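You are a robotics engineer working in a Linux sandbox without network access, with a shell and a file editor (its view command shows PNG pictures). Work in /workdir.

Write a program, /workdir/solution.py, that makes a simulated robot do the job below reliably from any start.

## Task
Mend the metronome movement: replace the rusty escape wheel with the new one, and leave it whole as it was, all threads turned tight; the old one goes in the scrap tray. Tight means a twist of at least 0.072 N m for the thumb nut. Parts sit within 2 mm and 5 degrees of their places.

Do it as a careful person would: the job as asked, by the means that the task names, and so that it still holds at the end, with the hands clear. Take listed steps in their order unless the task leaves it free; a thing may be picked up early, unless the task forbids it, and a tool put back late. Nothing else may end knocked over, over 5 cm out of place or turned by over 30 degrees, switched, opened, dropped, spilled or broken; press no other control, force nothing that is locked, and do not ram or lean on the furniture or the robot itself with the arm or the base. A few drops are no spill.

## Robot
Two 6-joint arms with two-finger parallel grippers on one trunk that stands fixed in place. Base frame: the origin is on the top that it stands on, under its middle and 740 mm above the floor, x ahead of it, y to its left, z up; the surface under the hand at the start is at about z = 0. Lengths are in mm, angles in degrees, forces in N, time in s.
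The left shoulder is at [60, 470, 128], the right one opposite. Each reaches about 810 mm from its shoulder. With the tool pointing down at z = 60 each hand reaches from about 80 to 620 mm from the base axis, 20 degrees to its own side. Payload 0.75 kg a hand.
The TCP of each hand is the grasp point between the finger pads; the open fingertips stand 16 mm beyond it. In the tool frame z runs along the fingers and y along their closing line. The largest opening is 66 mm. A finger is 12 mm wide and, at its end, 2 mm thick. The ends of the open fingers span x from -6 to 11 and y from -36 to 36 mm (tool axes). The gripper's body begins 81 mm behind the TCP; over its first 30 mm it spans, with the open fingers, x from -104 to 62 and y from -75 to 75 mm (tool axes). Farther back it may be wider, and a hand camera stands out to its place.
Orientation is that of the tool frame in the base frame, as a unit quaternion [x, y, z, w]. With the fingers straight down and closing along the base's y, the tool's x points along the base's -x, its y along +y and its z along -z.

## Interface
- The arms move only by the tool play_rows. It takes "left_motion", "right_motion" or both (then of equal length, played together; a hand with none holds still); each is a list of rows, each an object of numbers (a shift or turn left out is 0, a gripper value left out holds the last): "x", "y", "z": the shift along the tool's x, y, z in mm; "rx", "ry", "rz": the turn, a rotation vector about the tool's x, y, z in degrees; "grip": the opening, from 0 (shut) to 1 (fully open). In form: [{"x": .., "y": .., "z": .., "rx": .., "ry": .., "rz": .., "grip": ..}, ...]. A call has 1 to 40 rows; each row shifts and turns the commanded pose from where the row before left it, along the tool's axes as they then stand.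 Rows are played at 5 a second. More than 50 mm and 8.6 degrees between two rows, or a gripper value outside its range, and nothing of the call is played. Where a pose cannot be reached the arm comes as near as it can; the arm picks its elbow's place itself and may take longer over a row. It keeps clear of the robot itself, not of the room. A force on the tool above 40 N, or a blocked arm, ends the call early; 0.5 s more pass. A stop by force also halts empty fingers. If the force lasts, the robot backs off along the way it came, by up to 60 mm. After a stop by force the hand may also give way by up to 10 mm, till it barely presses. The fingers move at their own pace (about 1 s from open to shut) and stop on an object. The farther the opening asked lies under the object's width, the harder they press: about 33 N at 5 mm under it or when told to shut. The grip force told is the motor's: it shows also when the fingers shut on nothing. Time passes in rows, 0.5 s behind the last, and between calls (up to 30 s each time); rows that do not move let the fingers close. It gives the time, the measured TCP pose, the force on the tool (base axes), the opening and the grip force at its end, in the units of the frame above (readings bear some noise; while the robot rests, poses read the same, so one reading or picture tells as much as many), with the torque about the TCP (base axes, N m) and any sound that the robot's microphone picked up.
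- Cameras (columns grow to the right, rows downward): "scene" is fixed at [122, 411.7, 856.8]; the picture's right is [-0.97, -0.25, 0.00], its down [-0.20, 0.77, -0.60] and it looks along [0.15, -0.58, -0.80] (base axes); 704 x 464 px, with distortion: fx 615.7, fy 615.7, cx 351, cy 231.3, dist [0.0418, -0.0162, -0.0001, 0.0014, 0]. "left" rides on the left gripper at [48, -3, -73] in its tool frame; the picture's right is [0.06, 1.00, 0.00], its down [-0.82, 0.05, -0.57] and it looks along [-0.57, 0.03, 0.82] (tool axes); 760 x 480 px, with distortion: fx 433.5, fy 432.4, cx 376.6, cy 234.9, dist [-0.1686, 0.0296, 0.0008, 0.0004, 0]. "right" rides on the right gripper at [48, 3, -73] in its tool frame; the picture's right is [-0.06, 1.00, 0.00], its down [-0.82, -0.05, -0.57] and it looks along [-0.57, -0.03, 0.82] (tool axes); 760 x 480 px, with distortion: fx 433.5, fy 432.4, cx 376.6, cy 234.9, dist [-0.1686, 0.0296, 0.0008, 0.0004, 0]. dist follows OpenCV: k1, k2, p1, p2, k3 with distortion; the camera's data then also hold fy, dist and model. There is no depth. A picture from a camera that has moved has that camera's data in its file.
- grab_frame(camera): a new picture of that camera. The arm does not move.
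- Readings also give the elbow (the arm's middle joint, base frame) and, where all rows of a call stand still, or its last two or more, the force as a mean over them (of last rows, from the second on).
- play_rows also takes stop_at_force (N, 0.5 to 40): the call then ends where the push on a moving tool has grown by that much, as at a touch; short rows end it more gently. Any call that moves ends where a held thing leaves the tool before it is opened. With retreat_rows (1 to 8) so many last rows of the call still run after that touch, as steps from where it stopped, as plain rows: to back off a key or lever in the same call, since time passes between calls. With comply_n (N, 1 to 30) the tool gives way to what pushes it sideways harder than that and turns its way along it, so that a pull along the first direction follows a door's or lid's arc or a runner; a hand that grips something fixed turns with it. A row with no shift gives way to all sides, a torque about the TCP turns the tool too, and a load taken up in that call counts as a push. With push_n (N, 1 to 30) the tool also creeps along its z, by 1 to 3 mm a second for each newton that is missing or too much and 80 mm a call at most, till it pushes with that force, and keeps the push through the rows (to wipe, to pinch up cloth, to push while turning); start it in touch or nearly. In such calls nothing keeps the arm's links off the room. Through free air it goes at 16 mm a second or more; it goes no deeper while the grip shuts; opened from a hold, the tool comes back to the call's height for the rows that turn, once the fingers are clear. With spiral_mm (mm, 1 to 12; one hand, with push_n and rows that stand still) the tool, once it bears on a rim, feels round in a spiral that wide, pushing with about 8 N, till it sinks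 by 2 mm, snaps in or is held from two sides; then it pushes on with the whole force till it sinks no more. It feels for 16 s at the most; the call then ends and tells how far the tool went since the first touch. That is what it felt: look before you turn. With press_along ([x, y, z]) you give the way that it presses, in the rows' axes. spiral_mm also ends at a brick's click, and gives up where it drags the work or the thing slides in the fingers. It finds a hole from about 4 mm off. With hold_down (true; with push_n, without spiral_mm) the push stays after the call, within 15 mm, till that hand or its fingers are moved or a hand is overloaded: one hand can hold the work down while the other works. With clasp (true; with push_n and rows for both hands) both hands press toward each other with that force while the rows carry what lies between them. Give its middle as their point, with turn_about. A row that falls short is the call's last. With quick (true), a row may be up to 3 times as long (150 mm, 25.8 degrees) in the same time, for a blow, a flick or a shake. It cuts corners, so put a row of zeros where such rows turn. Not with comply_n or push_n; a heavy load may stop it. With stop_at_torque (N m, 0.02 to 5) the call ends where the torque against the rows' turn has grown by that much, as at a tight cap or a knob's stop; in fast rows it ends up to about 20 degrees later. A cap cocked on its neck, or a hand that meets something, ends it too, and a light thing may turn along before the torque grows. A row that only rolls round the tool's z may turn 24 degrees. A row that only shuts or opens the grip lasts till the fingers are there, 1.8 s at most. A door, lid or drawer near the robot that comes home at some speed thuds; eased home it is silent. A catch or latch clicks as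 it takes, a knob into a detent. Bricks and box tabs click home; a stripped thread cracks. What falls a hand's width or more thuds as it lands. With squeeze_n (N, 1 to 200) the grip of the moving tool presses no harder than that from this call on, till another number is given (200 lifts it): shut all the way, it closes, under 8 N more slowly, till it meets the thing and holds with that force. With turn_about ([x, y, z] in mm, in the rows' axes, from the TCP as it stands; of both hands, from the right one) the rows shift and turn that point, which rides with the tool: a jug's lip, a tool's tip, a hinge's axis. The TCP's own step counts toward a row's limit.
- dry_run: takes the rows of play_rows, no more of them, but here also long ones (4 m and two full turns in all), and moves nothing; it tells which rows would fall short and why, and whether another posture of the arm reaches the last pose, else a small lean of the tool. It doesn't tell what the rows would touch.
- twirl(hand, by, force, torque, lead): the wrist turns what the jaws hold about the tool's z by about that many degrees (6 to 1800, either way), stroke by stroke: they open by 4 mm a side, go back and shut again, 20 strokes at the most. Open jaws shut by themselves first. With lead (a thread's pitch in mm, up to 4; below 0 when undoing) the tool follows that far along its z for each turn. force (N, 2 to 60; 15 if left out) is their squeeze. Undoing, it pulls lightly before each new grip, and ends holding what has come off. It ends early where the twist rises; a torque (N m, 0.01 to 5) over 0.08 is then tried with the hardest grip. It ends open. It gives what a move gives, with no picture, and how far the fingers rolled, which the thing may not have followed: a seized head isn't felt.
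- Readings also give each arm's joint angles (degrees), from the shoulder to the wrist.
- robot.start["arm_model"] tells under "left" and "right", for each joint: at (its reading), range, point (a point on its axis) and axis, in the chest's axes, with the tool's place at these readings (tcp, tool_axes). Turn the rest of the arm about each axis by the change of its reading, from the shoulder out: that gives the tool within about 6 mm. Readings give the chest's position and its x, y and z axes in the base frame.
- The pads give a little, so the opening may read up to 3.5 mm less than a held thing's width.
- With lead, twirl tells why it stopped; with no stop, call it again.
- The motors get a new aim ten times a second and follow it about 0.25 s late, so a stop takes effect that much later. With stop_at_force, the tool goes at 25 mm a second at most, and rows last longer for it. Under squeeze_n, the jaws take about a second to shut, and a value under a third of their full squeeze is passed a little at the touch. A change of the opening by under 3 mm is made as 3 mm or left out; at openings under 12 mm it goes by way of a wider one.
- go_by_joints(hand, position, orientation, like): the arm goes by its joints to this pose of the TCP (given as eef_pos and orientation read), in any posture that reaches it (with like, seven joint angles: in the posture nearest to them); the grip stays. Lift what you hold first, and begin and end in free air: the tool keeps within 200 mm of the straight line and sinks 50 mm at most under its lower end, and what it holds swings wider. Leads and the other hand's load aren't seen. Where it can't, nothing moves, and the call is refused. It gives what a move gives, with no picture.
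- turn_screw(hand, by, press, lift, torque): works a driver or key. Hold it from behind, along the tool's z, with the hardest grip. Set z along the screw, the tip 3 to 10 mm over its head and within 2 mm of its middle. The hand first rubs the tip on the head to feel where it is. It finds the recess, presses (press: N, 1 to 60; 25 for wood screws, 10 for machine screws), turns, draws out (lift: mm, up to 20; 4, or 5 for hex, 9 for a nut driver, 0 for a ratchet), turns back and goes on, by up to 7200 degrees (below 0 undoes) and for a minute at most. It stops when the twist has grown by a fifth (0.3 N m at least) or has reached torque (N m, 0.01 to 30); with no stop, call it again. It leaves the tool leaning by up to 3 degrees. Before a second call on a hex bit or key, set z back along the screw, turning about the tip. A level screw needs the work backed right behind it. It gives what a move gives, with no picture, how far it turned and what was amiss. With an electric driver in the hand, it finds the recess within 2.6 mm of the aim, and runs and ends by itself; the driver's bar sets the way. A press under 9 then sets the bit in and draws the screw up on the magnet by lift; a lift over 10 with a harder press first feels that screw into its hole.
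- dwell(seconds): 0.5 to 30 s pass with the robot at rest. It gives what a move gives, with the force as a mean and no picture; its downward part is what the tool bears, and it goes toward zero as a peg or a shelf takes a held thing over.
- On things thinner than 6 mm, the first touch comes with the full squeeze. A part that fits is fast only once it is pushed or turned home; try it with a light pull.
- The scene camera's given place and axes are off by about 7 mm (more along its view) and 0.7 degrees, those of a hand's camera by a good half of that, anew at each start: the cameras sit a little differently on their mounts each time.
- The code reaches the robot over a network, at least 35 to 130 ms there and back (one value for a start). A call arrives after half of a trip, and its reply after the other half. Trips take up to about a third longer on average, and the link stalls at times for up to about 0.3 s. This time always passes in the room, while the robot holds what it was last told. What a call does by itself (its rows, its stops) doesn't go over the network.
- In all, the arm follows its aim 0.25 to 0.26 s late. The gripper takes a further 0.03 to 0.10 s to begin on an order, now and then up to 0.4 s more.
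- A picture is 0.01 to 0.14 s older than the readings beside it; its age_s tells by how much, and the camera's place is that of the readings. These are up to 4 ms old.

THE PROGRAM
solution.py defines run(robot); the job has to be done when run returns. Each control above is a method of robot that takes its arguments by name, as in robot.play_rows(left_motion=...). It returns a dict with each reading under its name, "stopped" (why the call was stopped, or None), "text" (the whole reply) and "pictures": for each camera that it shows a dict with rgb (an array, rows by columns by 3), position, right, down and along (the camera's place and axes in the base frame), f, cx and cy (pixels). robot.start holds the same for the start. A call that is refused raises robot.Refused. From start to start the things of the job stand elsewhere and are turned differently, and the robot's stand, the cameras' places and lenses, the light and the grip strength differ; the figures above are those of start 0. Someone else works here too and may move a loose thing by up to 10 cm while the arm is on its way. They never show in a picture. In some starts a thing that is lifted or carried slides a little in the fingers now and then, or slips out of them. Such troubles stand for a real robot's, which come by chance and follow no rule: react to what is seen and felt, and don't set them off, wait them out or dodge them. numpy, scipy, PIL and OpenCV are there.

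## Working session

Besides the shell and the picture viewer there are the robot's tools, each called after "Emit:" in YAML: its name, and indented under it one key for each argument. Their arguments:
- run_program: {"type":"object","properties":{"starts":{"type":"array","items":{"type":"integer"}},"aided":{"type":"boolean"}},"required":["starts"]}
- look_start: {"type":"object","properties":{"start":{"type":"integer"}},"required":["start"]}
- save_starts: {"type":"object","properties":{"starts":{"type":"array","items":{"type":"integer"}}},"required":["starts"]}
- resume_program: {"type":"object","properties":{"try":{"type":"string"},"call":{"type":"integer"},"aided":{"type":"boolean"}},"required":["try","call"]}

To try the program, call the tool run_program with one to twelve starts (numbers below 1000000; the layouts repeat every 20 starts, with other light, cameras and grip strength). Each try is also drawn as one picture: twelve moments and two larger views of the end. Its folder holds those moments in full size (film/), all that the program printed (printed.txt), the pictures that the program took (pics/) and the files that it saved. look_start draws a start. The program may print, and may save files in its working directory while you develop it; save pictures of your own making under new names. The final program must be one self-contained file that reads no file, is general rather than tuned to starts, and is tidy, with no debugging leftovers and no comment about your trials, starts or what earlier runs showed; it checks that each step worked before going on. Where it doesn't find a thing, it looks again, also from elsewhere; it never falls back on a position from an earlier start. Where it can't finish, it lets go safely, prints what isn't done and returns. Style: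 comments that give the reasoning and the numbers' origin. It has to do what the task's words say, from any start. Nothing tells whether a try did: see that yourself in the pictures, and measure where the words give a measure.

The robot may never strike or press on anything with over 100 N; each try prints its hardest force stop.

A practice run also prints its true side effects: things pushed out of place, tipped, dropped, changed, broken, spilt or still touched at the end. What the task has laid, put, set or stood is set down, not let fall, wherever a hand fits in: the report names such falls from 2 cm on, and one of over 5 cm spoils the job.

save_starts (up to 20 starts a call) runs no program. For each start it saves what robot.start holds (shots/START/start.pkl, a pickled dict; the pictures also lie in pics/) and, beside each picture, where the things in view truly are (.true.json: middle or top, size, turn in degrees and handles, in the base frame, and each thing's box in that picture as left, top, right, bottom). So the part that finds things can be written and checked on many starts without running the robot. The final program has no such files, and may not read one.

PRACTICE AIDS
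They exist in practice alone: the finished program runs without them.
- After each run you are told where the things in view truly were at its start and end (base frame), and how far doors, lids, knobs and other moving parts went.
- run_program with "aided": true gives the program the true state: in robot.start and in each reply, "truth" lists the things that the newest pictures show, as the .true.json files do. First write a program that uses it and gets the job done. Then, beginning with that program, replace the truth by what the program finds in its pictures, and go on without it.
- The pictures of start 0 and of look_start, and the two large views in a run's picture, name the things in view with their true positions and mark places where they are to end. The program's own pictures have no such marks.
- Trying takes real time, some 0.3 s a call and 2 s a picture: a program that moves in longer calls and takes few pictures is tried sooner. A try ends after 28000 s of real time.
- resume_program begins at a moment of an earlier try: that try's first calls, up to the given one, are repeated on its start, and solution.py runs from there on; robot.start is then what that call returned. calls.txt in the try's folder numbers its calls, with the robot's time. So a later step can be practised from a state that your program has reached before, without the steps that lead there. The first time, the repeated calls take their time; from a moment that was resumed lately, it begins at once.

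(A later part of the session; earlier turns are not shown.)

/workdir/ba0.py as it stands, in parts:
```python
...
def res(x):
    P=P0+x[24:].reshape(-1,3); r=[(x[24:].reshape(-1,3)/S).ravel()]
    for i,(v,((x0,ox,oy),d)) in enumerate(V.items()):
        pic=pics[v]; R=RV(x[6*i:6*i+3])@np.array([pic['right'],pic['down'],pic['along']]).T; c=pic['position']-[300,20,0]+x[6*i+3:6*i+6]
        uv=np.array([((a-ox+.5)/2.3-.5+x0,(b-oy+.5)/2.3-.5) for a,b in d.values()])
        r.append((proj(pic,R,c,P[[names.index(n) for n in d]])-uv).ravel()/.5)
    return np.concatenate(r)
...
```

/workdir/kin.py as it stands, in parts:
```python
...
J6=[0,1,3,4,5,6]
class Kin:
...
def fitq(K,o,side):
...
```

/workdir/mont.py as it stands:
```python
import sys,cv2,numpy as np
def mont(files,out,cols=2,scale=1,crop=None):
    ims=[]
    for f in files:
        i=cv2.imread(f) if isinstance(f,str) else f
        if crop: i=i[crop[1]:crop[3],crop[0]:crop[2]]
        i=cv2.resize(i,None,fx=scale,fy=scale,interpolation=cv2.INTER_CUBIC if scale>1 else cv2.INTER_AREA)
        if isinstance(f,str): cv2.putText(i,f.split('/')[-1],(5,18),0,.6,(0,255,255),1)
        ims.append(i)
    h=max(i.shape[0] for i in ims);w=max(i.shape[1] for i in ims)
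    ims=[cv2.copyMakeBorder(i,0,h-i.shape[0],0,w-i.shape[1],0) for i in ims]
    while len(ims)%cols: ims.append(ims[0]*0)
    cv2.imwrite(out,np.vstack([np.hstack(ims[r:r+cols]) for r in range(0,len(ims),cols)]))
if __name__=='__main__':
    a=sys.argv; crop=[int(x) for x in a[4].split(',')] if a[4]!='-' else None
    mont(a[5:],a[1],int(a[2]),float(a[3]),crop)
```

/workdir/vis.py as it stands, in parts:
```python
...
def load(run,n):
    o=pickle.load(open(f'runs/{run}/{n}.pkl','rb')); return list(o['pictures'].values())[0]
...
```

```bash
cd /workdir; mkdir -p parts; cat > parts/10_geometry.py <<'E'
import cv2
import numpy as np
from scipy.spatial import ConvexHull
from scipy.spatial.transform import Rotation


# --------------------------------------------------------------------------------------
# Rigid poses: 4 x 4 matrices, lengths in mm, angles in degrees.
# --------------------------------------------------------------------------------------

UP = np.array([0.0, 0.0, 1.0])


def rotation(vector):
    return Rotation.from_rotvec(np.array(vector, float), degrees=True).as_matrix()


def rotvec(matrix):
    return Rotation.from_matrix(matrix).as_rotvec(degrees=True)


def pose(R=None, p=(0, 0, 0)):
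    T = np.eye(4)
    if R is not None:
        T[:3, :3] = R
    T[:3, 3] = p
    return T


def shift(x=0.0, y=0.0, z=0.0):
    return pose(None, (x, y, z))


def spin(degrees):
    return pose(rotation((0, 0, degrees)))


def inverse(T):
    return pose(T[:3, :3].T, -T[:3, :3].T @ T[:3, 3])


def carry(T, points):
    return np.asarray(points, float) @ T[:3, :3].T + T[:3, 3]


def nudge(step, pivot=(0, 0, 0)):
    """The pose that turns by step[3:] about the pivot and then shifts by step[:3]."""
    R = rotation(step[3:])
    return pose(R, np.asarray(step[:3]) + pivot - R @ np.asarray(pivot, float))


def offset(T, pivot=(0, 0, 0)):
    """The inverse of nudge."""
    return np.r_[carry(T, pivot) - pivot, rotvec(T[:3, :3])]


def unit(v):
    v = np.asarray(v, float)
    return v / np.maximum(np.linalg.norm(v, axis=-1, keepdims=True), 1e-9)


def norm(v):
    return float(np.linalg.norm(v))


def angle_between(a, b):
    return float(np.degrees(np.arccos(np.clip(unit(a) @ unit(b), -1, 1))))


def swing(a, b):
    """The smallest rotation that takes direction a to direction b."""
    return rotation(unit(np.cross(a, b)) * angle_between(a, b))


def heading(v):
    return float(np.degrees(np.arctan2(v[1], v[0])))


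def wrap(degrees, period=360.0):
    return (degrees + period / 2) % period - period / 2
E
cat > parts/20_tracker.py <<'E'


# --------------------------------------------------------------------------------------
# Seeing: a wire model of a thing is laid over the edges in a picture.
# --------------------------------------------------------------------------------------

class Shape:
    """A wire model: points along its edges, upright rods, and convex solids that hide things."""

    STEP = 1.2          # mm between edge points: some 5 px at working distance

    def __init__(self, pivot=(0, 0, 0)):
        self.pivot = np.array(pivot, float)
        self.points = np.zeros((0, 3))
        self.tangents = np.zeros((0, 3))
        self.rods = []
        self.solids = []

    def add(self, points, tangents):
        self.points = np.vstack([self.points, points])
        self.tangents = np.vstack([self.tangents, np.broadcast_to(unit(tangents), points.shape)])
        return self

    def line(self, a, b, step=STEP):
        a, b = np.array(a, float), np.array(b, float)
        n = max(1, int(norm(b - a) / step))
        return self.add(a + np.outer((np.arange(n) + 1.0) / (n + 1), b - a), b - a)

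    def outline(self, corners, z, step=STEP):
        for a, b in zip(corners, corners[1:] + corners[:1]):
            self.line((*a, z), (*b, z), step)
        return self

    def circle(self, x, y, r, z):
        a = np.linspace(0, 2 * np.pi, max(12, int(2 * np.pi * r / self.STEP)), endpoint=False)
        return self.add(np.c_[x + r * np.cos(a), y + r * np.sin(a), z + 0 * a],
                        np.c_[-np.sin(a), np.cos(a), 0 * a])

    def solid(self, corners):
        self.solids.append(np.unique(ConvexHull(corners).equations.round(6), axis=0))
        return self

    def prism(self, corners, z0, z1, step=STEP):
        for c in corners:
            self.line((*c, z0), (*c, z1), step)
        self.solid([(*c, z) for c in corners for z in (z0, z1)])
        return self.outline(corners, z0, step).outline(corners, z1, step)

    def cylinder(self, x, y, r, z0, z1, rims=(0, 1)):
        a = np.radians(np.arange(0, 360, 30))
        self.solid([(x + r * np.cos(t), y + r * np.sin(t), z) for t in a for z in (z0, z1)])
        self.rods.append((x, y, r, z0, z1))
        for k in rims:
            self.circle(x, y, r, (z0, z1)[k])
        return self

    def joined(self, other, place=(0, 0, 0)):
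        both = Shape(self.pivot).add(self.points, self.tangents)
        both.add(other.points + place, other.tangents)
        x, y, z = place
        both.rods = self.rods + [(a + x, b + y, r, z0 + z, z1 + z) for a, b, r, z0, z1 in other.rods]
        both.solids = self.solids + [np.c_[s[:, :3], s[:, 3] - s[:, :3] @ place] for s in other.solids]
        return both

    def edges(self, eye):
        """Edge points and their directions, with the rods' outlines as seen from eye."""
        seen = Shape().add(self.points, self.tangents)
        for x, y, r, z0, z1 in self.rods:
            to_eye = eye[:2] - (x, y)
            if norm(to_eye) > 3 * r:
                for side in (-1, 1):
                    a = np.radians(heading(to_eye)) + side * np.arccos(r / norm(to_eye))
                    foot = (x + r * np.cos(a), y + r * np.sin(a))
                    seen.line((*foot, z0), (*foot, z1))
        return seen.points, seen.tangents

    def hides(self, points, eye, margin):
        """Which points lie, seen from eye, behind a solid grown by margin."""
        hidden = np.zeros(len(points), bool)
        for planes in self.solids:
            height = points @ planes[:, :3].T + planes[:, 3] - margin
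            rate = (eye - points) @ planes[:, :3].T
            with np.errstate(divide="ignore", invalid="ignore"):
                cut = -height / rate
            enter = np.where(rate < 0, cut, 0).max(axis=1)
            leave = np.where(rate > 0, cut, 1).min(axis=1)
            hidden |= np.maximum(enter, 0) < np.minimum(leave, 1)
        return hidden


class Fit:
    """A shape's pose in the camera's frame, and how well the picture bears it out."""

    def __init__(self, T, matched, shown, info):
        self.T, self.matched, self.shown, self.info = T, matched, shown, info
        self.share = matched / max(shown, 1)


class Picture:
    EDGE = 0.022        # the least change of log colour per pixel that counts as an edge

    def __init__(self, shot):
        self.rgb = shot["rgb"]
        self.height, self.width = self.rgb.shape[:2]
        self.focal = np.array([shot["f"], shot.get("fy", shot["f"])])
        self.centre = np.array([shot["cx"], shot["cy"]])
        self.dist = np.array(shot.get("dist", np.zeros(5)), float)
        self.given = pose(Rotation.from_matrix(
            np.array([shot["right"], shot["down"], shot["along"]]).T).as_matrix(), shot["position"])
        # In log colour an edge is as strong in shade as in light; the 14 keeps the grain of
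        # dark parts down.
        self.log = cv2.GaussianBlur(np.log(self.rgb.astype(np.float32) + 14), (0, 0), 0.7)

    def project(self, points):
        xy = points[:, :2] / np.maximum(points[:, 2:], 1.0)
        x, y = xy.T
        k1, k2, p1, p2, k3 = self.dist
        r2 = np.minimum(x * x + y * y, 2.5)
        xy = xy * (1 + r2 * (k1 + r2 * (k2 + r2 * k3)))[:, None] + np.c_[
            2 * p1 * x * y + p2 * (r2 + 2 * x * x), p1 * (r2 + 2 * y * y) + 2 * p2 * x * y]
        return xy * self.focal + self.centre

    def rays(self, pixels):
        K = np.diag([*self.focal, 1.0])
        K[:2, 2] = self.centre
        xy = cv2.undistortPointsIter(np.array(pixels, float).reshape(-1, 1, 2), K, self.dist, None,
                                     None, (cv2.TERM_CRITERIA_COUNT, 20, 0))[:, 0]
        return np.c_[xy, np.ones(len(xy))]

    def inside(self, pixels, border=4):
        return np.all((pixels > border) & (pixels < (self.width - 1 - border, self.height - 1 - border)), axis=1)

    def sample(self, image, pixels):
        pixels = pixels.astype(np.float32)
        return cv2.remap(image, pixels[..., 0], pixels[..., 1], cv2.INTER_LINEAR,
                         borderMode=cv2.BORDER_REPLICATE)

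    def visible(self, shape, T, blockers=()):
        """The shape's edge points in view, their pixels, and the edges' normals in the picture."""
        eye = inverse(T)[:3, 3]
        points, tangents = shape.edges(eye)
        ahead = carry(T, points)
        keep = (ahead[:, 2] > 15) & self.inside(self.project(ahead))
        keep &= np.abs(np.sum(tangents * unit(points - eye), axis=1)) < 0.96     # not end-on
        points, tangents = points[keep], tangents[keep]
        keep = ~shape.hides(points, eye, -0.15)
        for blocker, place in blockers:
            back = inverse(place)
            keep &= ~blocker.hides(carry(back @ T, points), back[:3, 3], 0.3)
        points, tangents = points[keep], tangents[keep]
        pixels = self.project(carry(T, points))
        along = unit(self.project(carry(T, points + 0.1 * tangents)) - pixels)
        return points, pixels, along[:, ::-1] * (1, -1)

    def profiles(self, pixels, normals, reach):
        """Edge strength at each pixel from -reach to reach along the normals."""
        steps = np.arange(-reach - 1, reach + 2)
        line = pixels[:, None] + steps[None, :, None] * normals[:, None]
        along = (normals[:, ::-1] * (1, -1))[:, None]
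        colour = sum(self.sample(self.log, line + k * along) for k in (-1.5, 0, 1.5)) / 3
        return np.sqrt(np.mean((colour[:, 2:] - colour[:, :-2]) ** 2, axis=2)) / 2

    def nearest_edges(self, pixels, normals, reach):
        """How far along its normal each point's edge lies, and whether there is one."""
        s = self.profiles(pixels, normals, reach + 1)
        left, mid, right = s[:, :-2], s[:, 1:-1], s[:, 2:]
        steps = np.arange(-reach, reach + 1)
        worth = ((mid >= left) & (mid > right) & (mid > self.EDGE)) * mid / (mid + 4 * self.EDGE)
        worth = worth * np.exp(-0.5 * (steps / (0.6 * reach)) ** 2)
        best = worth.argmax(axis=1)
        a, b, c = (v[np.arange(len(s)), best] for v in (left, mid, right))
        fine = np.clip(0.5 * (a - c) / np.minimum(a - 2 * b + c, -1e-6), -0.5, 0.5)
        return steps[best] + fine, (worth.max(axis=1) > 0) * b / (b + 2 * self.EDGE)

    def slopes(self, shape, T, points, pixels, normals):
        """Pixels that the edges move along their normals per mm and per degree of the shape."""
        moved = (self.project(carry(T @ nudge(0.01 * e, shape.pivot), points)) for e in np.eye(6))
        return np.array([np.sum((m - pixels) * normals, axis=1) / 0.01 for m in moved]).T

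    def refine(self, shape, T, sigma, blockers=(), reaches=(7, 5, 4, 3, 2, 2), prior=None):
        """Robust least squares on the edges. sigma (mm and degrees, the shape's axes) tells how
        far the shape may be from the prior pose."""
        prior = T if prior is None else prior
        stiffness = np.diag(1 / np.asarray(sigma, float) ** 2)
        for reach in reaches:
            points, pixels, normals = self.visible(shape, T, blockers)
            if len(points) < 8:
                return Fit(T, 0, len(points), np.zeros((6, 6)))
            gap, strength = self.nearest_edges(pixels, normals, reach)
            J = self.slopes(shape, T, points, pixels, normals)
            away = offset(inverse(prior) @ T, shape.pivot)
            step = np.zeros(6)
            for width in (reach, 0.6 * reach, 0.4 * reach, 0.4 * reach):
                miss = gap - J @ step
                # Neighbouring points err alike, so each counts as if it scattered by 1.5 px.
                weight = strength / (1 + (miss / width) ** 2) ** 2 / 1.5 ** 2
                info = J.T @ (J * weight[:, None])
                step = np.linalg.solve(info + stiffness, J.T @ (weight * gap) - stiffness @ away)
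            T = T @ nudge(step, shape.pivot)
        return Fit(T, float(np.sum((strength > 0) * np.exp(-0.5 * (miss / 0.9) ** 2))), len(points), info)

    def slides(self, shape, T, blockers, radius, count):
        """Poses slid across the picture, by up to radius pixels, to where most edges fit."""
        _, pixels, normals = self.visible(shape, T, blockers)
        if len(pixels) < 8:
            return []
        pad = radius + 1
        gx, gy = (cv2.Sobel(self.log, cv2.CV_32F, *d) / 8 for d in ((1, 0), (0, 1)))
        xx, xy, yy = (np.pad(v.mean(axis=2), pad) for v in (gx * gx, gx * gy, gy * gy))
        scale = xx + yy + (2 * self.EDGE) ** 2
        # Twice the edge's angle, so that its two senses count alike and crossing edges count against.
        cos2, sin2 = (cv2.GaussianBlur(v / scale, (0, 0), 1.2) for v in (xx - yy, 2 * xy))
        score = np.zeros((2 * radius + 1,) * 2, np.float32)
        for (u, v), (a, b) in zip(pixels.round().astype(int) + 1, normals):
            window = np.s_[v:v + 2 * radius + 1, u:u + 2 * radius + 1]
            score += cos2[window] * float(a * a - b * b) + sin2[window] * float(2 * a * b)
        peaks = np.argwhere(score == cv2.dilate(score, np.ones((7, 7))))
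        peaks = peaks[np.argsort(-score[tuple(peaks.T)])[:count]]
        middle = pixels.mean(axis=0)
        depth = carry(T, shape.pivot)[2]
        return [shift(*(depth * np.diff(self.rays([middle, middle + peak[::-1] - radius]), axis=0)[0])) @ T
                for peak in peaks]

    def locate(self, shape, T, sigma, blockers=(), radius=0, count=3):
        """The best fit from the guess T and from its most promising slides."""
        starts = [T] + (self.slides(shape, T, blockers, radius, count) if radius else [])
        fits = [self.refine(shape, start, sigma, blockers, prior=T) for start in starts]
        return max(fits, key=lambda fit: fit.matched - 0.3 * fit.shown)
E
cat > model0.py <<'E'
PAR=dict(bx=41.8,by=60.,bz=30.6,px=27.,py=45.2,chx=12.5,chy=-30.8,kz0=30.8,kz1=33.,p0=58.,p1=60.4,
 ax=-19.,ay=-38.9,nx=21.,ny=38.1,nr=7.25,nb=2.3,n1=71.1,pr=4.,
 cx=-6.,cy=-3.4,ex=4.,ey=-19.,ry=20.,hr=2.0,k0=6.3,k1=19.7,k2=-2.,k3=12.,kt=74.4,dr=2.,w0=9.4,w1=20.9,w2=-8.,w3=-35.8,w4=-25.8)
def build(P):
    class p: pass
    p.__dict__
    for k,v in P.items(): setattr(p,k,v)
    S=Shape((0,0,55))
    S.prism([(-p.bx,-p.by),(p.bx,-p.by),(p.bx,p.by),(-p.bx,p.by)],13,p.bz,2.5)
    out=[(-p.px,-p.py),(p.chx,-p.py),(p.px,p.chy),(p.px,p.py),(-p.px,p.py)]
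    S.prism(out,p.kz0,p.kz1,2); S.prism(out,p.p0,p.p1)
    for x,y in [(p.ax,p.ay),(-p.nx,p.ny),(p.nx,p.ny)]:
        S.cylinder(x,y,p.pr,p.kz1,p.p0,(0,)); S.cylinder(x,y,p.nr,p.p1,p.n1); S.circle(x,y,p.nb,p.n1)
    for x,y in [(p.cx,p.cy),(p.ex,p.ey),(0,p.ry)]: S.circle(x,y,p.hr,p.p1)
    S.prism([(p.k0,p.k2),(p.k1,p.k2),(p.k1,p.k3),(p.k0,p.k3)],p.p1,p.kt); S.circle((p.k0+p.k1)/2,(p.k2+p.k3)/2,p.dr,p.kt+.2)
    S.outline([(p.w0,p.w3),(p.w1,p.w4),(p.w1,p.w2),(p.w0,p.w2)],p.p1)
    return S
def fingers0(w):
    S=Shape()
    for s in (-1,1):
        h=w/2
        S.solid([(x,s*(h+y),z) for x,y,z in [(7,-1,18),(-7,-1,18),(7,4,18),(-7,4,18),(18,-1,-35),(-18,-1,-35),(18,30,-35),(-18,30,-35)]])
        S.solid([(x,s*(h+y),z) for x in (-25,26) for y in (-1,30) for z in (-30,-70)])
    return S
E
cat > dev.py <<'E'
import glob,pickle,sys
for f in sorted(glob.glob('/workdir/parts/[0-8]*.py')): exec(compile(open(f).read(),f,'exec'))
from mont import mont
np.set_printoptions(precision=2,suppress=True,linewidth=200)
def overlay(pic,items,box=None,s=2):
    box=box or (0,0,pic.width,pic.height); x0,y0,x1,y1=[int(v) for v in box]; x0=max(x0,0);y0=max(y0,0)
    im=cv2.resize(pic.rgb[y0:y1,x0:x1,::-1],None,fx=s,fy=s,interpolation=cv2.INTER_CUBIC)
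    for shape,T,bl in items:
        pts,px,n=pic.visible(shape,T,bl)
        if len(pts)==0: continue
        g,st=pic.nearest_edges(px,n,2)
        for (u,v),a,b in zip(px,g,st):
            cv2.circle(im,(int(((u-x0+.5)*s-.5)*16),int(((v-y0+.5)*s-.5)*16)),14,(0,255,0) if b>0 and abs(a)<1 else (255,0,255),-1,cv2.LINE_AA,4)
    return im
def readT(o,h): return pose(Rotation.from_quat(o[h+'_orientation']).as_matrix(),o[h+'_eef_pos'])
E
cat > t1.py <<'E'
from dev import *
exec(open('model0.py').read())
import time
S=build(PAR); out=[]; ims=[]
for run in ['008_start8','008_start10','008_start17']:
    log=pickle.load(open(f'runs/{run}/log.pkl','rb'))
    for i,e in enumerate(log):
        if e['tag']=='finger': continue
        t=time.time()
        pic=Picture(e['pic']); h=e['side']; Tt=readT(e['arm'],h)
        T0=inverse(pic.given)@shift(300,e['y0'],0)
        bl=[(fingers0(e['arm'][h+'_grip_width']),inverse(pic.given)@Tt)]
        best=None
        for a in (-4,0,4):
            f=pic.locate(S,T0@spin(a),[15,15,15,5,5,5],bl,radius=60)
            f=pic.refine(S,f.T,[15,15,15,5,5,5],bl)
            if best is None or f.share>best.share: best=f
        f=best
        true=shift(300,e['y0'],0)@inverse(f.T)@inverse(pic.given)@Tt
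        print(run[4:],i,h[0],e['tag'][0],'%.2f %d'%(f.share,f.shown),true[:3,3]-Tt[:3,3],rotvec(true[:3,:3]@Tt[:3,:3].T),(inverse(Tt)@pic.given)[:3,3]) if run=='008_start8' or f.share<.5 else 0
        out.append((run,i,f.T,f.share))
        if run=='008_start8' and i in (4,13,15,20): ims.append(overlay(pic,[(S,f.T,bl)],(130,0,630,300),1.8))
pickle.dump(out,open('fits0.pkl','wb')); mont(ims,'pics/a.png',2)
E
time python3 t1.py
```

```text
start8 4 l s 0.74 857 [-3.74  2.38  3.38] [-2.08  2.22  0.15] [ 47.11  -3.25 -72.89]
start8 5 l s 0.71 766 [-5.66  0.99  3.37] [-1.87  2.13  0.13] [ 47.6   -3.5  -72.99]
start8 6 l s 0.80 592 [-6.28 -1.26  3.27] [-1.7   2.25  0.12] [ 48.18  -3.48 -72.73]
start8 7 l s 0.72 813 [-1.85  1.36  3.05] [-2.14  1.87  0.24] [ 47.15  -2.4  -72.98]
start8 8 l s 0.80 573 [-0.42  0.3   2.95] [-2.63  2.16  0.16] [ 47.42  -2.27 -72.77]
start8 9 l s 0.76 706 [-0.73 -2.42  2.9 ] [-2.33  2.61  0.15] [ 48.08  -2.14 -72.96]
start8 10 l s 0.74 852 [-3.45  2.34  3.41] [-2.09  2.22  0.21] [ 47.31  -3.21 -72.81]
start8 11 l f 0.77 762 [-2.39  1.93  2.14] [-2.2   2.15 -0.41] [ 47.19  -2.72 -73.01]
start8 12 l f 0.70 1032 [-5.49  3.48  0.95] [-1.33  2.26  0.37] [ 47.3   -3.2  -72.68]
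start8 13 l f 0.71 913 [-2.08  1.17  2.19] [-1.87  2.07  0.08] [ 47.3   -2.62 -72.77]
start8 14 l f 0.75 1092 [1.3  1.14 5.77] [-2.61  1.47  0.88] [ 47.46  -2.47 -72.17]
start8 15 l f 0.67 1088 [-4.7   2.08  1.52] [-0.98  3.27 -0.64] [ 47.33  -3.52 -72.67]
start8 16 l f 0.77 1152 [-2.72  2.53  4.9 ] [-1.9   1.77  0.72] [ 46.87  -2.68 -72.82]
start8 17 l f 0.78 926 [-0.69 -0.93  4.2 ] [-2.52  1.86  0.32] [ 47.55  -2.17 -72.92]
start8 18 l f 0.69 1197 [-4.63  5.34  2.66] [-1.53  1.98  0.91] [ 47.44  -3.05 -72.35]
start8 19 l f 0.79 886 [-0.07  1.57  4.  ] [-2.5   1.59  0.65] [ 47.27  -2.19 -72.5 ]
start8 20 l f 0.73 906 [3.8  1.97 6.24] [-2.9   1.19  1.44] [ 47.28  -2.56 -72.46]
start8 21 l f 0.75 921 [1.87 1.82 5.73] [-2.51  1.21  1.2 ] [ 47.24  -2.78 -72.7 ]
start8 22 l f 0.78 654 [1.18 2.81 4.73] [-2.6   1.25  0.93] [ 47.32  -2.35 -72.66]
start8 23 l f 0.70 1071 [-7.31  3.33  2.24] [-1.    3.06 -0.02] [ 46.82  -3.55 -72.81]
start8 24 l f 0.68 905 [-5.48  3.64  1.61] [-1.1   3.53  0.8 ] [ 47.11  -3.39 -72.51]
start8 29 r s 0.72 785 [-1.47 -5.85 -0.09] [-2.01 -1.12  3.35] [ 47.36   2.81 -73.21]
start8 30 r s 0.74 708 [-3.07 -1.84 -0.74] [-2.15 -1.55  3.43] [ 47.67   2.68 -73.27]
start8 31 r s 0.78 524 [-1.03  2.41 -1.01] [-2.47 -1.1   3.33] [ 47.48   3.15 -73.35]
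start8 32 r s 0.69 731 [ 4.92 -7.99 -2.34] [-1.02  0.44  3.44] [ 47.55   2.6  -73.36]
start8 33 r s 0.75 824 [ 6.48 -6.99 -1.2 ] [-1.28 -0.84  3.2 ] [ 47.85   2.34 -73.26]
start8 34 r s 0.71 905 [ 8.89 -2.74 -0.92] [-1.95 -0.33  3.37] [ 48.02   2.51 -73.05]
start8 35 r s 0.73 794 [-1.53 -5.82  0.01] [-1.95 -1.14  3.32] [ 47.26   2.61 -73.11]
start8 36 r f 0.81 767 [ 1.83 -7.82 -1.28] [-1.27 -1.29  3.37] [ 47.62   2.45 -73.21]
start8 37 r f 0.66 1072 [-0.04 -7.12  1.06] [-2.24 -0.62  3.41] [ 47.12   2.86 -72.94]
start8 38 r f 0.77 1029 [ 3.79 -8.23 -1.47] [-1.59 -1.4   3.53] [ 47.63   2.67 -73.15]
start8 39 r f 0.74 1199 [ 4.32 -8.64 -1.55] [-2.35 -1.98  3.5 ] [ 47.79   2.76 -73.15]
start8 40 r f 0.68 1046 [-1.7  -5.71  0.05] [-2.39 -1.36  3.24] [ 47.49   3.28 -73.17]
start8 41 r f 0.67 1098 [ 1.82 -7.93 -0.16] [-2.48 -1.55  3.24] [ 47.43   2.61 -72.88]
start8 42 r f 0.76 975 [ 6.38 -6.12 -1.71] [-1.91 -1.4   3.46] [ 48.09   2.42 -73.14]
start8 43 r f 0.61 1123 [ 2.18 -7.22 -0.36] [-2.9  -1.56  3.21] [ 47.46   2.69 -73.14]
start8 44 r f 0.69 997 [ 4.17 -7.52 -1.51] [-2.17 -1.8   3.63] [ 47.63   2.46 -73.19]
start8 45 r f 0.76 885 [ 4.2  -7.98 -3.8 ] [-2.02 -2.28  3.53] [ 47.79   2.41 -73.25]
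start8 46 r f 0.76 851 [ 4.04 -7.99 -1.84] [-2.39 -2.09  3.5 ] [ 47.53   2.55 -73.36]
start8 47 r f 0.68 933 [ 3.31 -8.61 -2.33] [-2.46 -2.03  3.57] [ 47.53   2.49 -73.05]
start8 48 r f 0.68 1067 [-3.41 -5.89 -0.39] [-2.43 -1.89  3.18] [ 47.22   3.09 -73.24]
start8 49 r f 0.64 986 [-0.87 -6.87 -0.83] [-2.62 -1.03  3.32] [ 47.59   2.92 -73.17]
start10 7 l s 0.43 736 [-1.19  0.11 -7.35] [-1.33 -2.03 -1.04] [ 47.88  -2.33 -72.81]
start10 9 l s 0.44 690 [-6.08 -2.54  5.17] [-3.7   0.26 -0.88] [ 48.47  -3.12 -72.75]
start10 11 l f 0.47 646 [  6.7  -14.91   0.17] [ 1.89  2.18 -0.73] [ 48.11  -2.14 -73.2 ]
start10 21 l f 0.41 894 [-3.14 -5.7   3.16] [-2.19 -3.11 -0.74] [ 48.46  -2.28 -72.81]
real	1m16.764s
user	1m15.689s
sys	0m1.163s
```

View /workdir/pics/a.png

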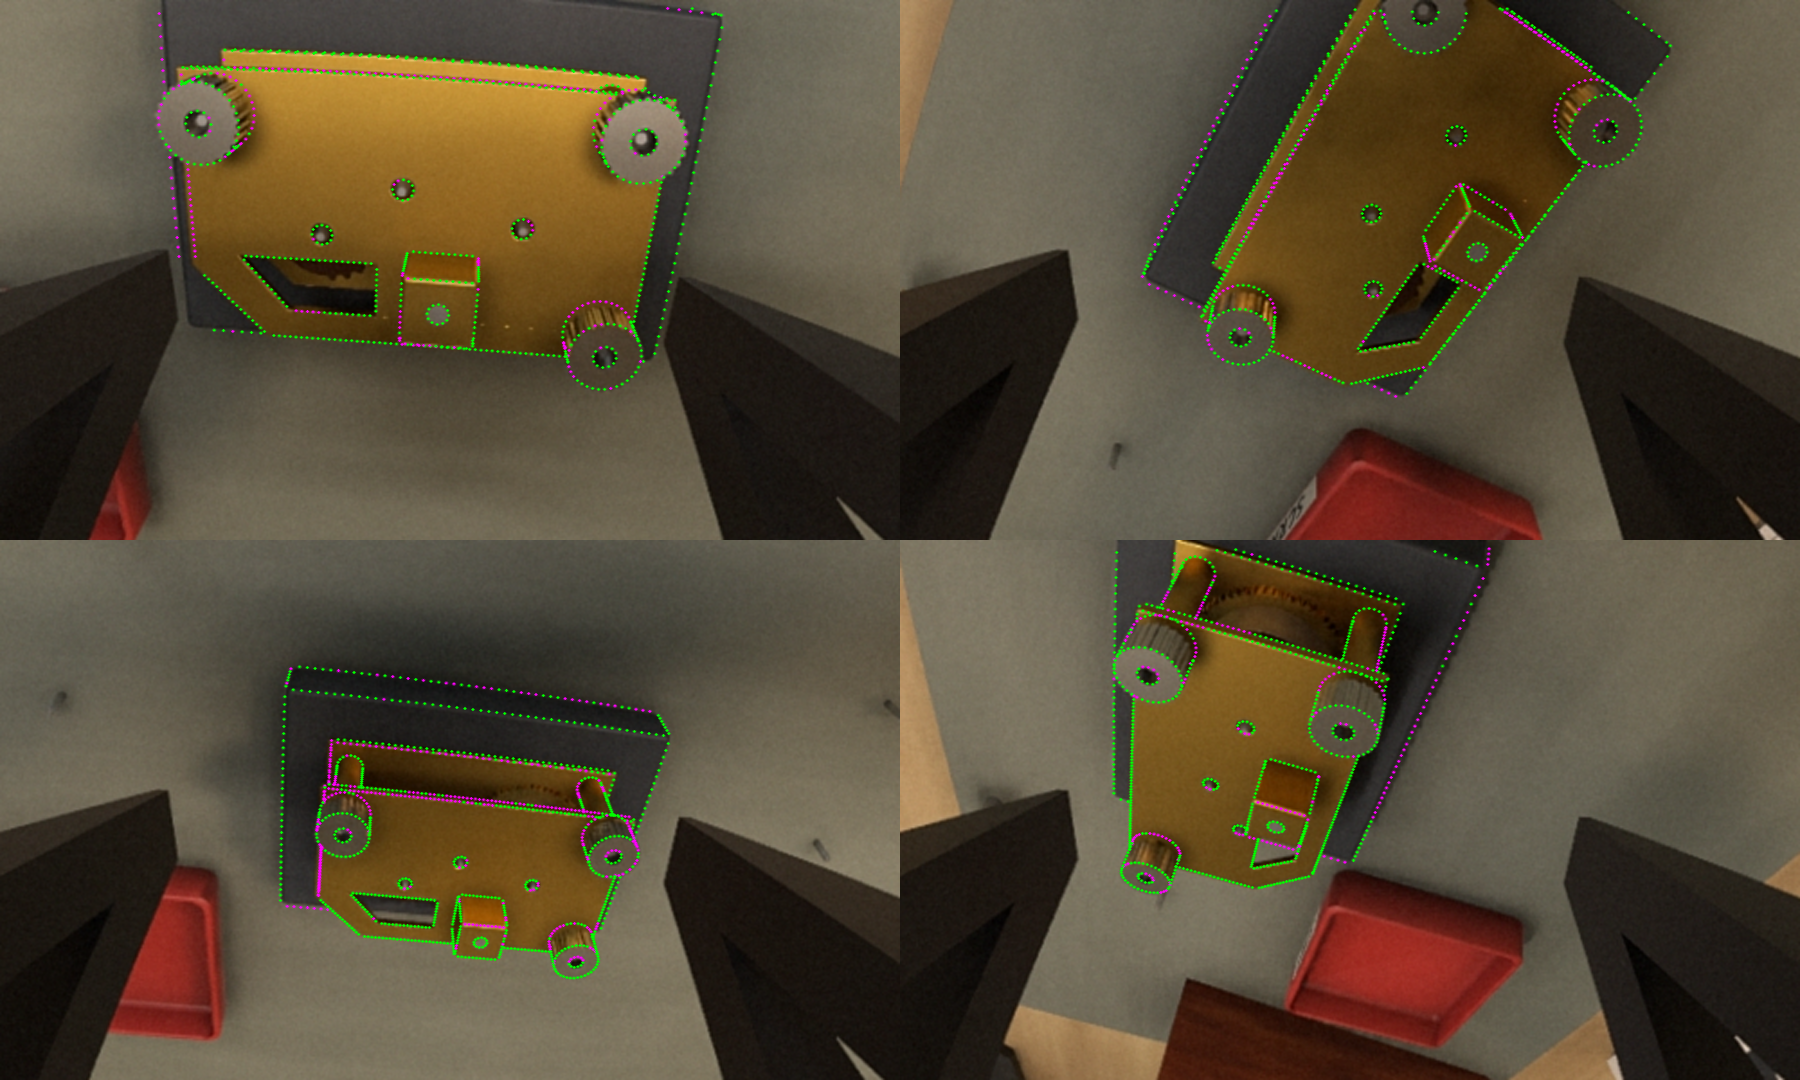

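```bash
cd /workdir; cat > calib.py <<'E'
from dev import *
from scipy.spatial import cKDTree
def calibrate(build,PAR,SIG,views,reaches=(4,3,3,2,2,2),psig=[15,15,15,5,5,5],verbose=True):
    """views: list of dict(pic,T,bl[,arg]); refines PAR (only keys in SIG) and the poses"""
    P=dict(PAR); names=list(SIG); n=len(names)
    for reach in reaches:
        H=np.diag([1/SIG[k]**2 for k in names]); g=H@np.array([PAR[k]-P[k] for k in names]); cache={}; shares=[]
        for v in views:
            a=v.get('arg',())
            if a not in cache: cache[a]=(build(P,*a),[build({**P,k:P[k]+1e-4},*a) for k in names])
            S,Sd=cache[a]; pic=v['pic']
            f=pic.refine(S,v['T'],psig,v['bl'],(reach,reach),prior=v.get('prior')); v['T']=T=f.T; v['share']=f.share; shares.append(f.share)
            pts,px,nr=pic.visible(S,T,v['bl']); eye=inverse(T)[:3,3]
            allp=S.edges(eye)[0]; idx=cKDTree(allp).query(pts)[1]
            gap,st=pic.nearest_edges(px,nr,reach); w=st/(1+(gap/(.45*reach))**2)**2/1.5**2
            Jp=[]
            for s in Sd:
                e=s.edges(eye)[0]
                Jp.append(np.sum((pic.project(carry(T,e[idx]))-px)*nr,1)/1e-4 if len(e)==len(allp) else 0*gap)
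            Jp=np.array(Jp).T; Jt=pic.slopes(S,T,pts,px,nr)
            A=Jt.T@(Jt*w[:,None])+np.diag(1/np.array(psig,float)**2); B=Jt.T@(Jp*w[:,None])
            gt=Jt.T@(w*gap)
            if v.get('prior') is not None: gt=gt-offset(inverse(v['prior'])@T,S.pivot)/np.array(psig,float)**2
            H+=Jp.T@(Jp*w[:,None])-B.T@np.linalg.solve(A,B); g+=Jp.T@(w*gap)-B.T@np.linalg.solve(A,gt)
        d=np.linalg.solve(H,g)
        for k,x in zip(names,d): P[k]+=x
        if verbose: print('share %.3f step %.2f'%(np.mean(shares),abs(d).max()))
    return {k:round(float(v),2) for k,v in P.items()}
E
cat > t2.py <<'E'
from calib import *
exec(open('model0.py').read())
logs={r:pickle.load(open(f'runs/{r}/log.pkl','rb')) for r in ['008_start8','008_start10','008_start17']}
views=[]
for run,i,T,sh in pickle.load(open('fits0.pkl','rb')):
    e=logs[run][i]; pic=Picture(e['pic']); h=e['side']
    views.append(dict(run=run,i=i,pic=pic,T=T,bl=[(fingers0(e['arm'][h+'_grip_width']),inverse(pic.given)@readT(e['arm'],h))],share=sh))
SIG={k:1. for k in PAR}; SIG.update(nx=.02,ny=.03,ax=.1,ay=.03,n1=.05,bx=.2,by=.2)
P=calibrate(build,PAR,SIG,[v for v in views if v['share']>.55][::2],reaches=(4,4,3,3,2,2,2))
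print(P); S=build(P)
for v in views:
    f=v['pic'].locate(S,v['T'],[15,15,15,5,5,5],v['bl'],radius=10); v['T']=f.T; v['share']=f.share
print(np.percentile([v['share'] for v in views],[0,5,20,50,100]))
pickle.dump((P,[(v['run'],v['i'],v['T'],v['share']) for v in views]),open('fits1.pkl','wb'))
vs=sorted(views,key=lambda v:v['share'])
mont([overlay(v['pic'],[(S,v['T'],v['bl'])],(130,0,630,300),1.8) for v in [vs[0],vs[3],views[11],views[16]]],'pics/a.png',2)
E
time python3 t2.py
```

```text
share 0.725 step 0.84
share 0.767 step 0.80
share 0.787 step 0.14
share 0.790 step 0.07
share 0.792 step 0.11
share 0.792 step 0.04
share 0.791 step 0.03
{'bx': 41.68, 'by': 59.55, 'bz': 29.98, 'px': 27.04, 'py': 45.5, 'chx': 12.3, 'chy': -30.75, 'kz0': 32.0, 'kz1': 32.08, 'p0': 58.11, 'p1': 59.78, 'ax': -18.95, 'ay': -38.84, 'nx': 21.0, 'ny': 38.24, 'nr': 7.36, 'nb': 2.06, 'n1': 71.01, 'pr': 3.68, 'cx': -6.05, 'cy': -3.2, 'ex': 3.96, 'ey': -18.72, 'ry': 20.35, 'hr': 2.15, 'k0': 6.37, 'k1': 19.8, 'k2': -1.38, 'k3': 12.19, 'kt': 73.53, 'dr': 2.03, 'w0': 9.61, 'w1': 20.88, 'w2': -7.77, 'w3': -35.53, 'w4': -25.7}
[0.42 0.72 0.76 0.79 0.88]
real	0m31.260s
user	0m44.397s
sys	0m1.134s
```

View /workdir/pics/a.png

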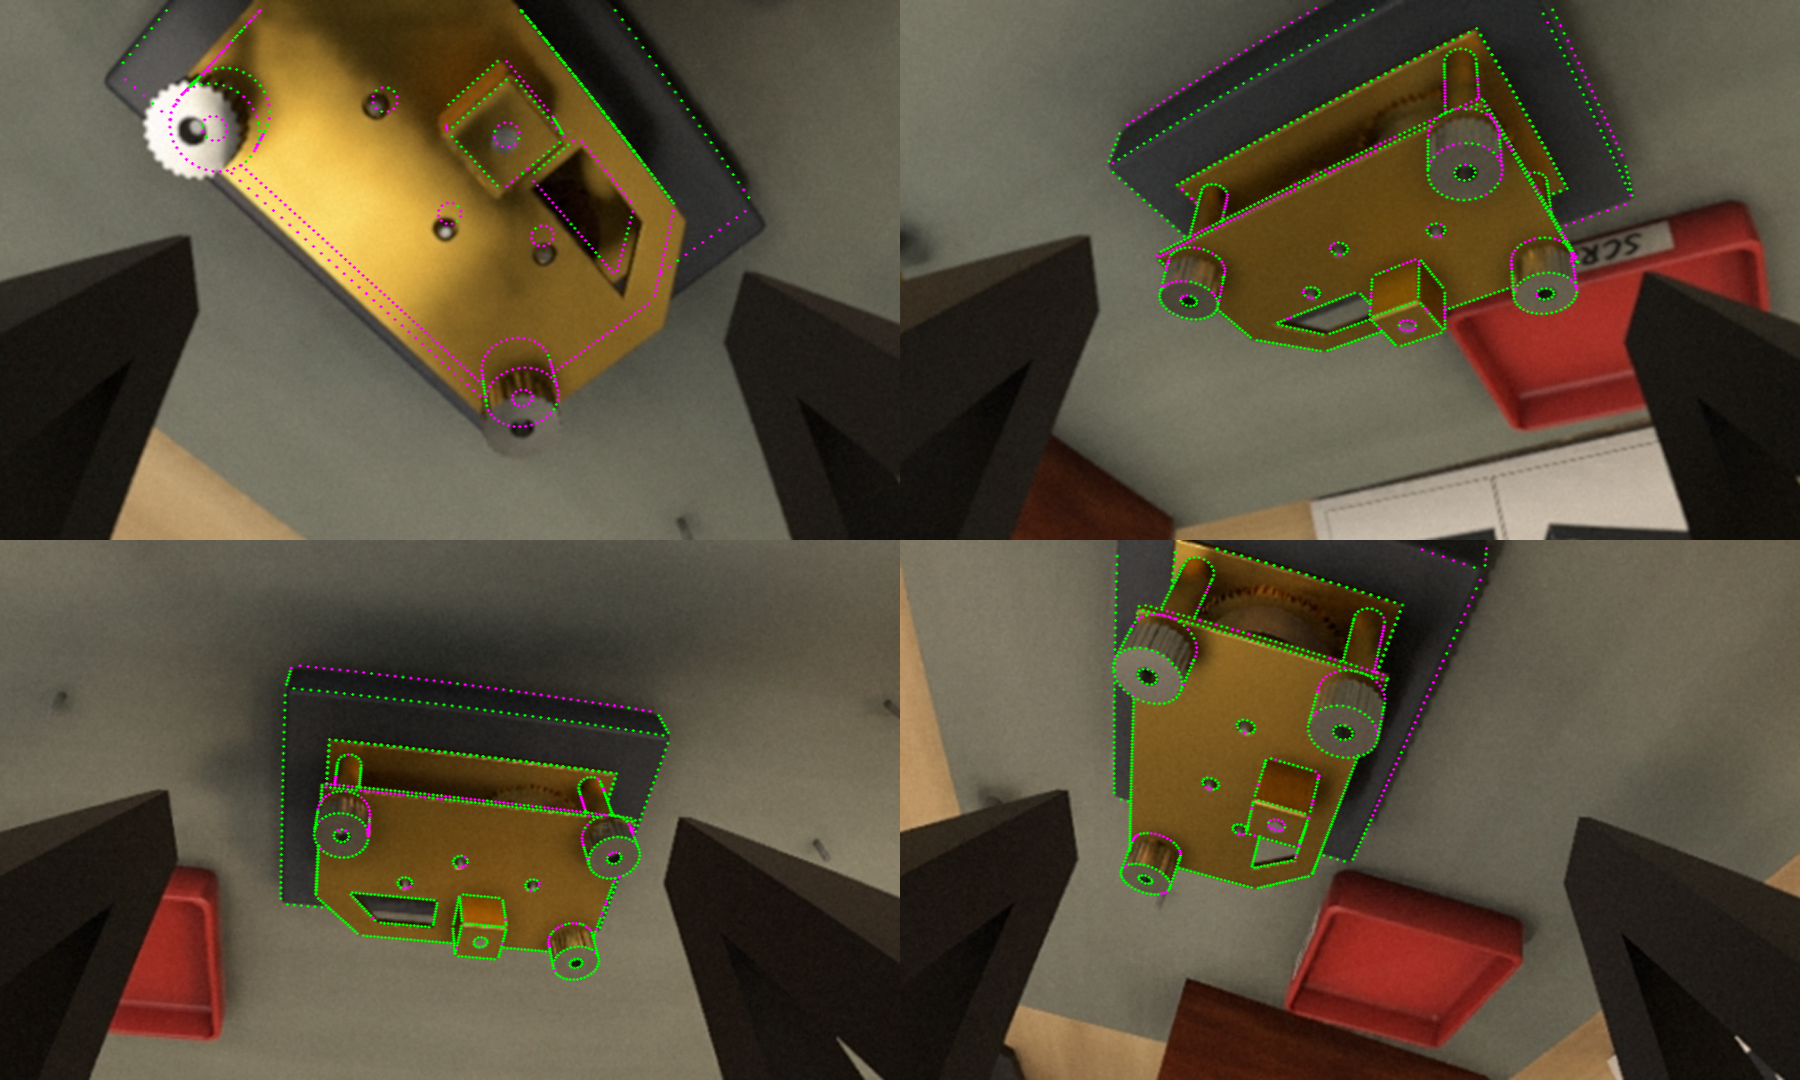

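```bash
cd /workdir; cat > t3.py <<'E'
from dev import *
from kin import Kin,fitq,J6
from scipy.optimize import least_squares
logs={r:pickle.load(open(f'runs/{r}/log.pkl','rb')) for r in ['008_start8','008_start10','008_start17']}
P,fits=pickle.load(open('fits1.pkl','rb'))
def mount0(h):
    s=1 if h=='left' else -1
    r=unit([.0603*s,.998,0]); a=unit([-.5733,.035*s,.8186]); r=unit(r-a*(r@a))
    return pose(np.array([r,np.cross(a,r),a]).T,[47.6,-2.85*s,-73.])
def frames(K,q):
    R=np.eye(3);t=np.zeros(3);P=[];A=[]
    for i in range(6):
        P.append(R@K.pt[i]+t);A.append(R@K.ax[i]); Q=rotation(K.ax[i]*(q[i]-K.at[i])); t=t+R@(K.pt[i]-Q@K.pt[i]); R=R@Q
    return np.array(P),np.array(A),pose(R@K.R0,R@K.tcp+t)
def grav(K,q):
    P,A,T=frames(K,q)
    masses=[(1,.8,(P[1]+P[2])/2),(2,.75,(P[2]+P[4])/2),(4,.45,(P[4]+P[5])/2),(5,.7,carry(T,[-8,0,-85]))]
    return np.array([sum(np.cross(c-P[j],[0,0,-9.81*m])@A[j] for k,m,c in masses if k>=j)/1000 for j in range(6)])
D={}
for run,i,T,sh in fits:
    e=logs[run][i]; h=e['side']
    if sh<.65: continue
    K=Kin(e['model']); q=fitq(K,e['arm'],h)
    D.setdefault((run,h),[]).append((K,q,shift(300,e['y0'],0)@inverse(T),grav(K,q),e['tag'],readT(e['arm'],h),np.array(e['arm'][h+'_contact_force']),np.array(e['arm'][h+'_ft_torque'])))
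def resid(x,d,h,mode):
    r=[]
    for K,q,Tc,g,tag,Tr,F,Tq in d:
        dq=x[:6]+(x[15:21]*g if mode>=1 else 0)
        Tt=frames(K,q+dq)[2]@inverse(frames(K,q)[2])@Tr
        Tm=shift(*x[12:15])@Tt@nudge(x[6:12],(0,0,16))
        To=Tc@inverse(mount0(h)); e=To@inverse(Tm)
        r.append(offset(e,Tm[:3,3]+Tm[:3,2]*16))
    return np.array(r)
if __name__=='__main__':
  out={}
  for mode in (0,1):
    for (run,h),d in D.items():
        sg=np.r_[[3]*6,4,4,4,.5,.5,.5,1,1,1,[1]*6]
        s=least_squares(lambda x:np.r_[(resid(x,d,h,mode)/[.3,.3,.3,.15,.15,.1]).ravel(),x/sg],np.zeros(21))
        r=resid(s.x,d,h,mode); print(mode,run[4:],h[0],'dq',s.x[:6],'mount',s.x[6:12],'base',s.x[12:15],'c',s.x[15:] if mode else '','\n      rms',r.std(0))
        out[run,h]=s.x
        if mode==1 and run=='008_start8' and h=='right':
            for a,b in zip(r,d): print(b[4],a,b[1].round(),b[3][1:])
  pickle.dump(out,open('mounts.pkl','wb'))
E
time python3 t3.py
```

```text
0 start8 l dq [-1.08 -0.04  0.27  3.33 -1.06 -1.27] mount [ 0.4   2.8  -2.25 -0.05 -0.15  0.03] base [-2.31  2.86  1.01] c  
      rms [0.22 0.2  0.29 0.17 0.13 0.09]
0 start8 r dq [ 0.2   0.31  0.39 -1.5   0.62 -3.24] mount [ 4.64 -3.28 -2.04  0.13 -0.41 -0.07] base [1.88 2.35 1.7 ] c  
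      rms [0.28 0.27 0.44 0.19 0.23 0.09]
0 start10 l dq [ 0.85  0.69 -0.4  -1.6  -1.36  0.07] mount [-4.46 -2.74  4.63 -0.16 -0.65 -0.  ] base [-4.37  0.46  0.49] c  
      rms [0.34 0.22 0.51 0.2  0.23 0.08]
0 start10 r dq [ 1.67  0.21  0.18 -4.33 -0.76  4.54] mount [-0.59  2.24  1.34  0.36 -0.45  0.14] base [-0.4   1.97  1.75] c  
      rms [0.3  0.21 0.31 0.17 0.25 0.14]
0 start17 l dq [ 0.53 -0.04  0.37 -1.57 -0.34  2.69] mount [-1.12  3.    3.24  0.1  -0.1  -0.07] base [ 0.45 -0.61  0.94] c  
      rms [0.22 0.23 0.31 0.18 0.19 0.1 ]
0 start17 r dq [-0.07  0.41  0.06 -0.51  1.07 -0.86] mount [ 0.77  1.9  -4.4   0.25 -0.26 -0.02] base [1.86 0.94 1.34] c  
      rms [0.35 0.29 0.61 0.19 0.21 0.06]
1 start8 l dq [-1.08 -0.33  0.5   3.32 -1.05 -1.26] mount [ 0.41  2.82 -1.85 -0.05 -0.17  0.03] base [-2.05  2.42  0.96] c [-0.    0.02 -0.03  0.17  0.11 -0.22] 
      rms [0.23 0.21 0.28 0.17 0.13 0.09]
1 start8 r dq [ 0.19 -0.45 -1.13 -1.52  0.75 -3.26] mount [ 4.53 -3.34 -0.3   0.12 -0.49 -0.07] base [1.97 3.09 2.06] c [-0.    0.06  0.35  0.59  0.36  0.31] 
      rms [0.26 0.21 0.4  0.18 0.2  0.1 ]
spin [-0.11  0.35  0.51 -0.06 -0.04 -0.13] [64. 40. 48. -0. 92. 64.] [ 9.92  4.51  0.06  0.02 -0.  ]
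spin [-0.07 -0.04  0.18  0.03 -0.33 -0.07] [ 64.  41.  48.  -0.  92. 109.] [ 9.91  4.46  0.06 -0.02 -0.  ]
spin [-0.21  0.15  0.01 -0.28 -0.34  0.04] [ 64.  41.  47.  -0.  92. 154.] [ 9.9   4.44  0.03 -0.05  0.  ]
spin [ 0.03 -0.28 -0.44  0.6  -0.1   0.18] [64. 41. 47. -0. 92. 19.] [10.    4.53  0.03  0.05 -0.  ]
spin [-0.18  0.01  0.23 -0.01 -0.15  0.11] [ 64.  41.  47.  -1.  92. -26.] [10.    4.53 -0.01  0.05 -0.  ]
spin [ 0.23 -0.05 -0.32  0.04  0.4   0.04] [ 64.  41.  48.  -1.  92. -71.] [ 9.96  4.5  -0.04  0.01  0.  ]
spin [-0.11  0.08  0.56 -0.02 -0.02 -0.13] [64. 41. 47. -0. 92. 64.] [ 9.97  4.51  0.06  0.02 -0.  ]
free [-0.11  0.32  0.24 -0.06 -0.06 -0.08] [58. 39. 49.  7. 94. 15.] [ 9.8   4.5  -0.11  0.01  0.01]
free [ 0.55 -0.15  0.01 -0.09  0.34 -0.02] [ 76.  34.  57. -12.  86.  67.] [ 9.45  4.56  0.26  0.07 -0.  ]
free [-0.23  0.16 -0.02 -0.15  0.01 -0.11] [61. 28. 67.  4. 83. -3.] [ 8.96  4.56 -0.08  0.09  0.  ]
free [-0.53 -0.04  0.33 -0.19 -0.12 -0.05] [ 64.   7.  95.   0.  60. -14.] [ 6.96  4.76 -0.02  0.37 -0.  ]
free [ 0.19  0.02 -0.2  -0.11  0.06 -0.08] [ 76.  25.  65. -12.  85.  82.] [8.65 4.58 0.26 0.09 0.  ]
free [-0.2  -0.14 -0.52  0.03 -0.09  0.12] [ 73.  22.  74. -13.  77.  31.] [ 8.4   4.66  0.25  0.18 -0.01]
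free [-0.16  0.09 -0.1  -0.15 -0.04  0.01] [ 61.  22.  70.   5.  81. -34.] [ 8.4   4.65 -0.11  0.16  0.  ]
free [ 0.42 -0.56 -0.34 -0.04  0.21  0.21] [ 76.  16.  86. -20.  65.  48.] [ 7.87  4.66  0.34  0.24 -0.  ]
free [ 0.16  0.35  0.98 -0.37 -0.15 -0.07] [ 53.  15.  84.  13.  70. -34.] [ 7.75  4.68 -0.24  0.24  0.  ]
free [ 0.01  0.04 -0.09  0.08 -0.14 -0.02] [ 63.  16.  90.  -1.  50. -16.] [ 7.95  4.79 -0.    0.46 -0.01]
free [ 0.03 -0.14 -0.13  0.14 -0.29  0.1 ] [67. 24. 77. -9. 63.  0.] [ 8.73  4.72  0.13  0.31 -0.01]
free [ 0.51 -0.05  0.18 -0.15  0.03  0.01] [ 55.  15.  91.  11.  56. -25.] [ 7.76  4.67 -0.16  0.35  0.  ]
free [-0.17 -0.01 -0.89 -0.08 -0.07 -0.12] [ 79.  33.  53. -14.  93.  76.] [ 9.34  4.51  0.29  0.04 -0.  ]
free [ 0.1   0.18  0.01 -0.08  0.36  0.03] [ 73.  29.  73. -13.  68.  68.] [9.05 4.61 0.26 0.2  0.  ]
1 start10 l dq [ 0.85  0.02  0.8  -1.63 -1.32  0.08] mount [-4.47 -2.7   5.8  -0.14 -0.71  0.  ] base [-3.82 -0.84  0.52] c [-0.    0.04 -0.2   0.56  0.34 -0.02] 
      rms [0.34 0.23 0.48 0.2  0.21 0.07]
1 start10 r dq [ 1.66 -0.72 -0.78 -4.36 -0.65  4.53] mount [-0.7   2.21  3.04  0.33 -0.52  0.14] base [-0.2   3.17  1.92] c [0.   0.07 0.26 0.69 0.18 0.17] 
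      rms [0.27 0.2  0.28 0.15 0.2  0.14]
1 start17 l dq [ 0.52 -0.5  -0.48 -1.57 -0.26  2.7 ] mount [-1.22  3.03  4.73  0.1  -0.18 -0.07] base [ 0.57 -0.99  1.49] c [ 0.    0.04  0.19  0.51  0.36 -0.13] 
      rms [0.22 0.23 0.28 0.16 0.17 0.1 ]
1 start17 r dq [-0.09 -0.13 -1.57 -0.52  1.12 -0.88] mount [ 0.67  1.83 -2.86  0.24 -0.33 -0.02] base [1.84 1.4  2.23] c [0.   0.05 0.36 0.5  0.4  0.25] 
      rms [0.32 0.24 0.59 0.19 0.19 0.08]
real	0m11.214s
user	0m11.172s
sys	0m0.152s
```

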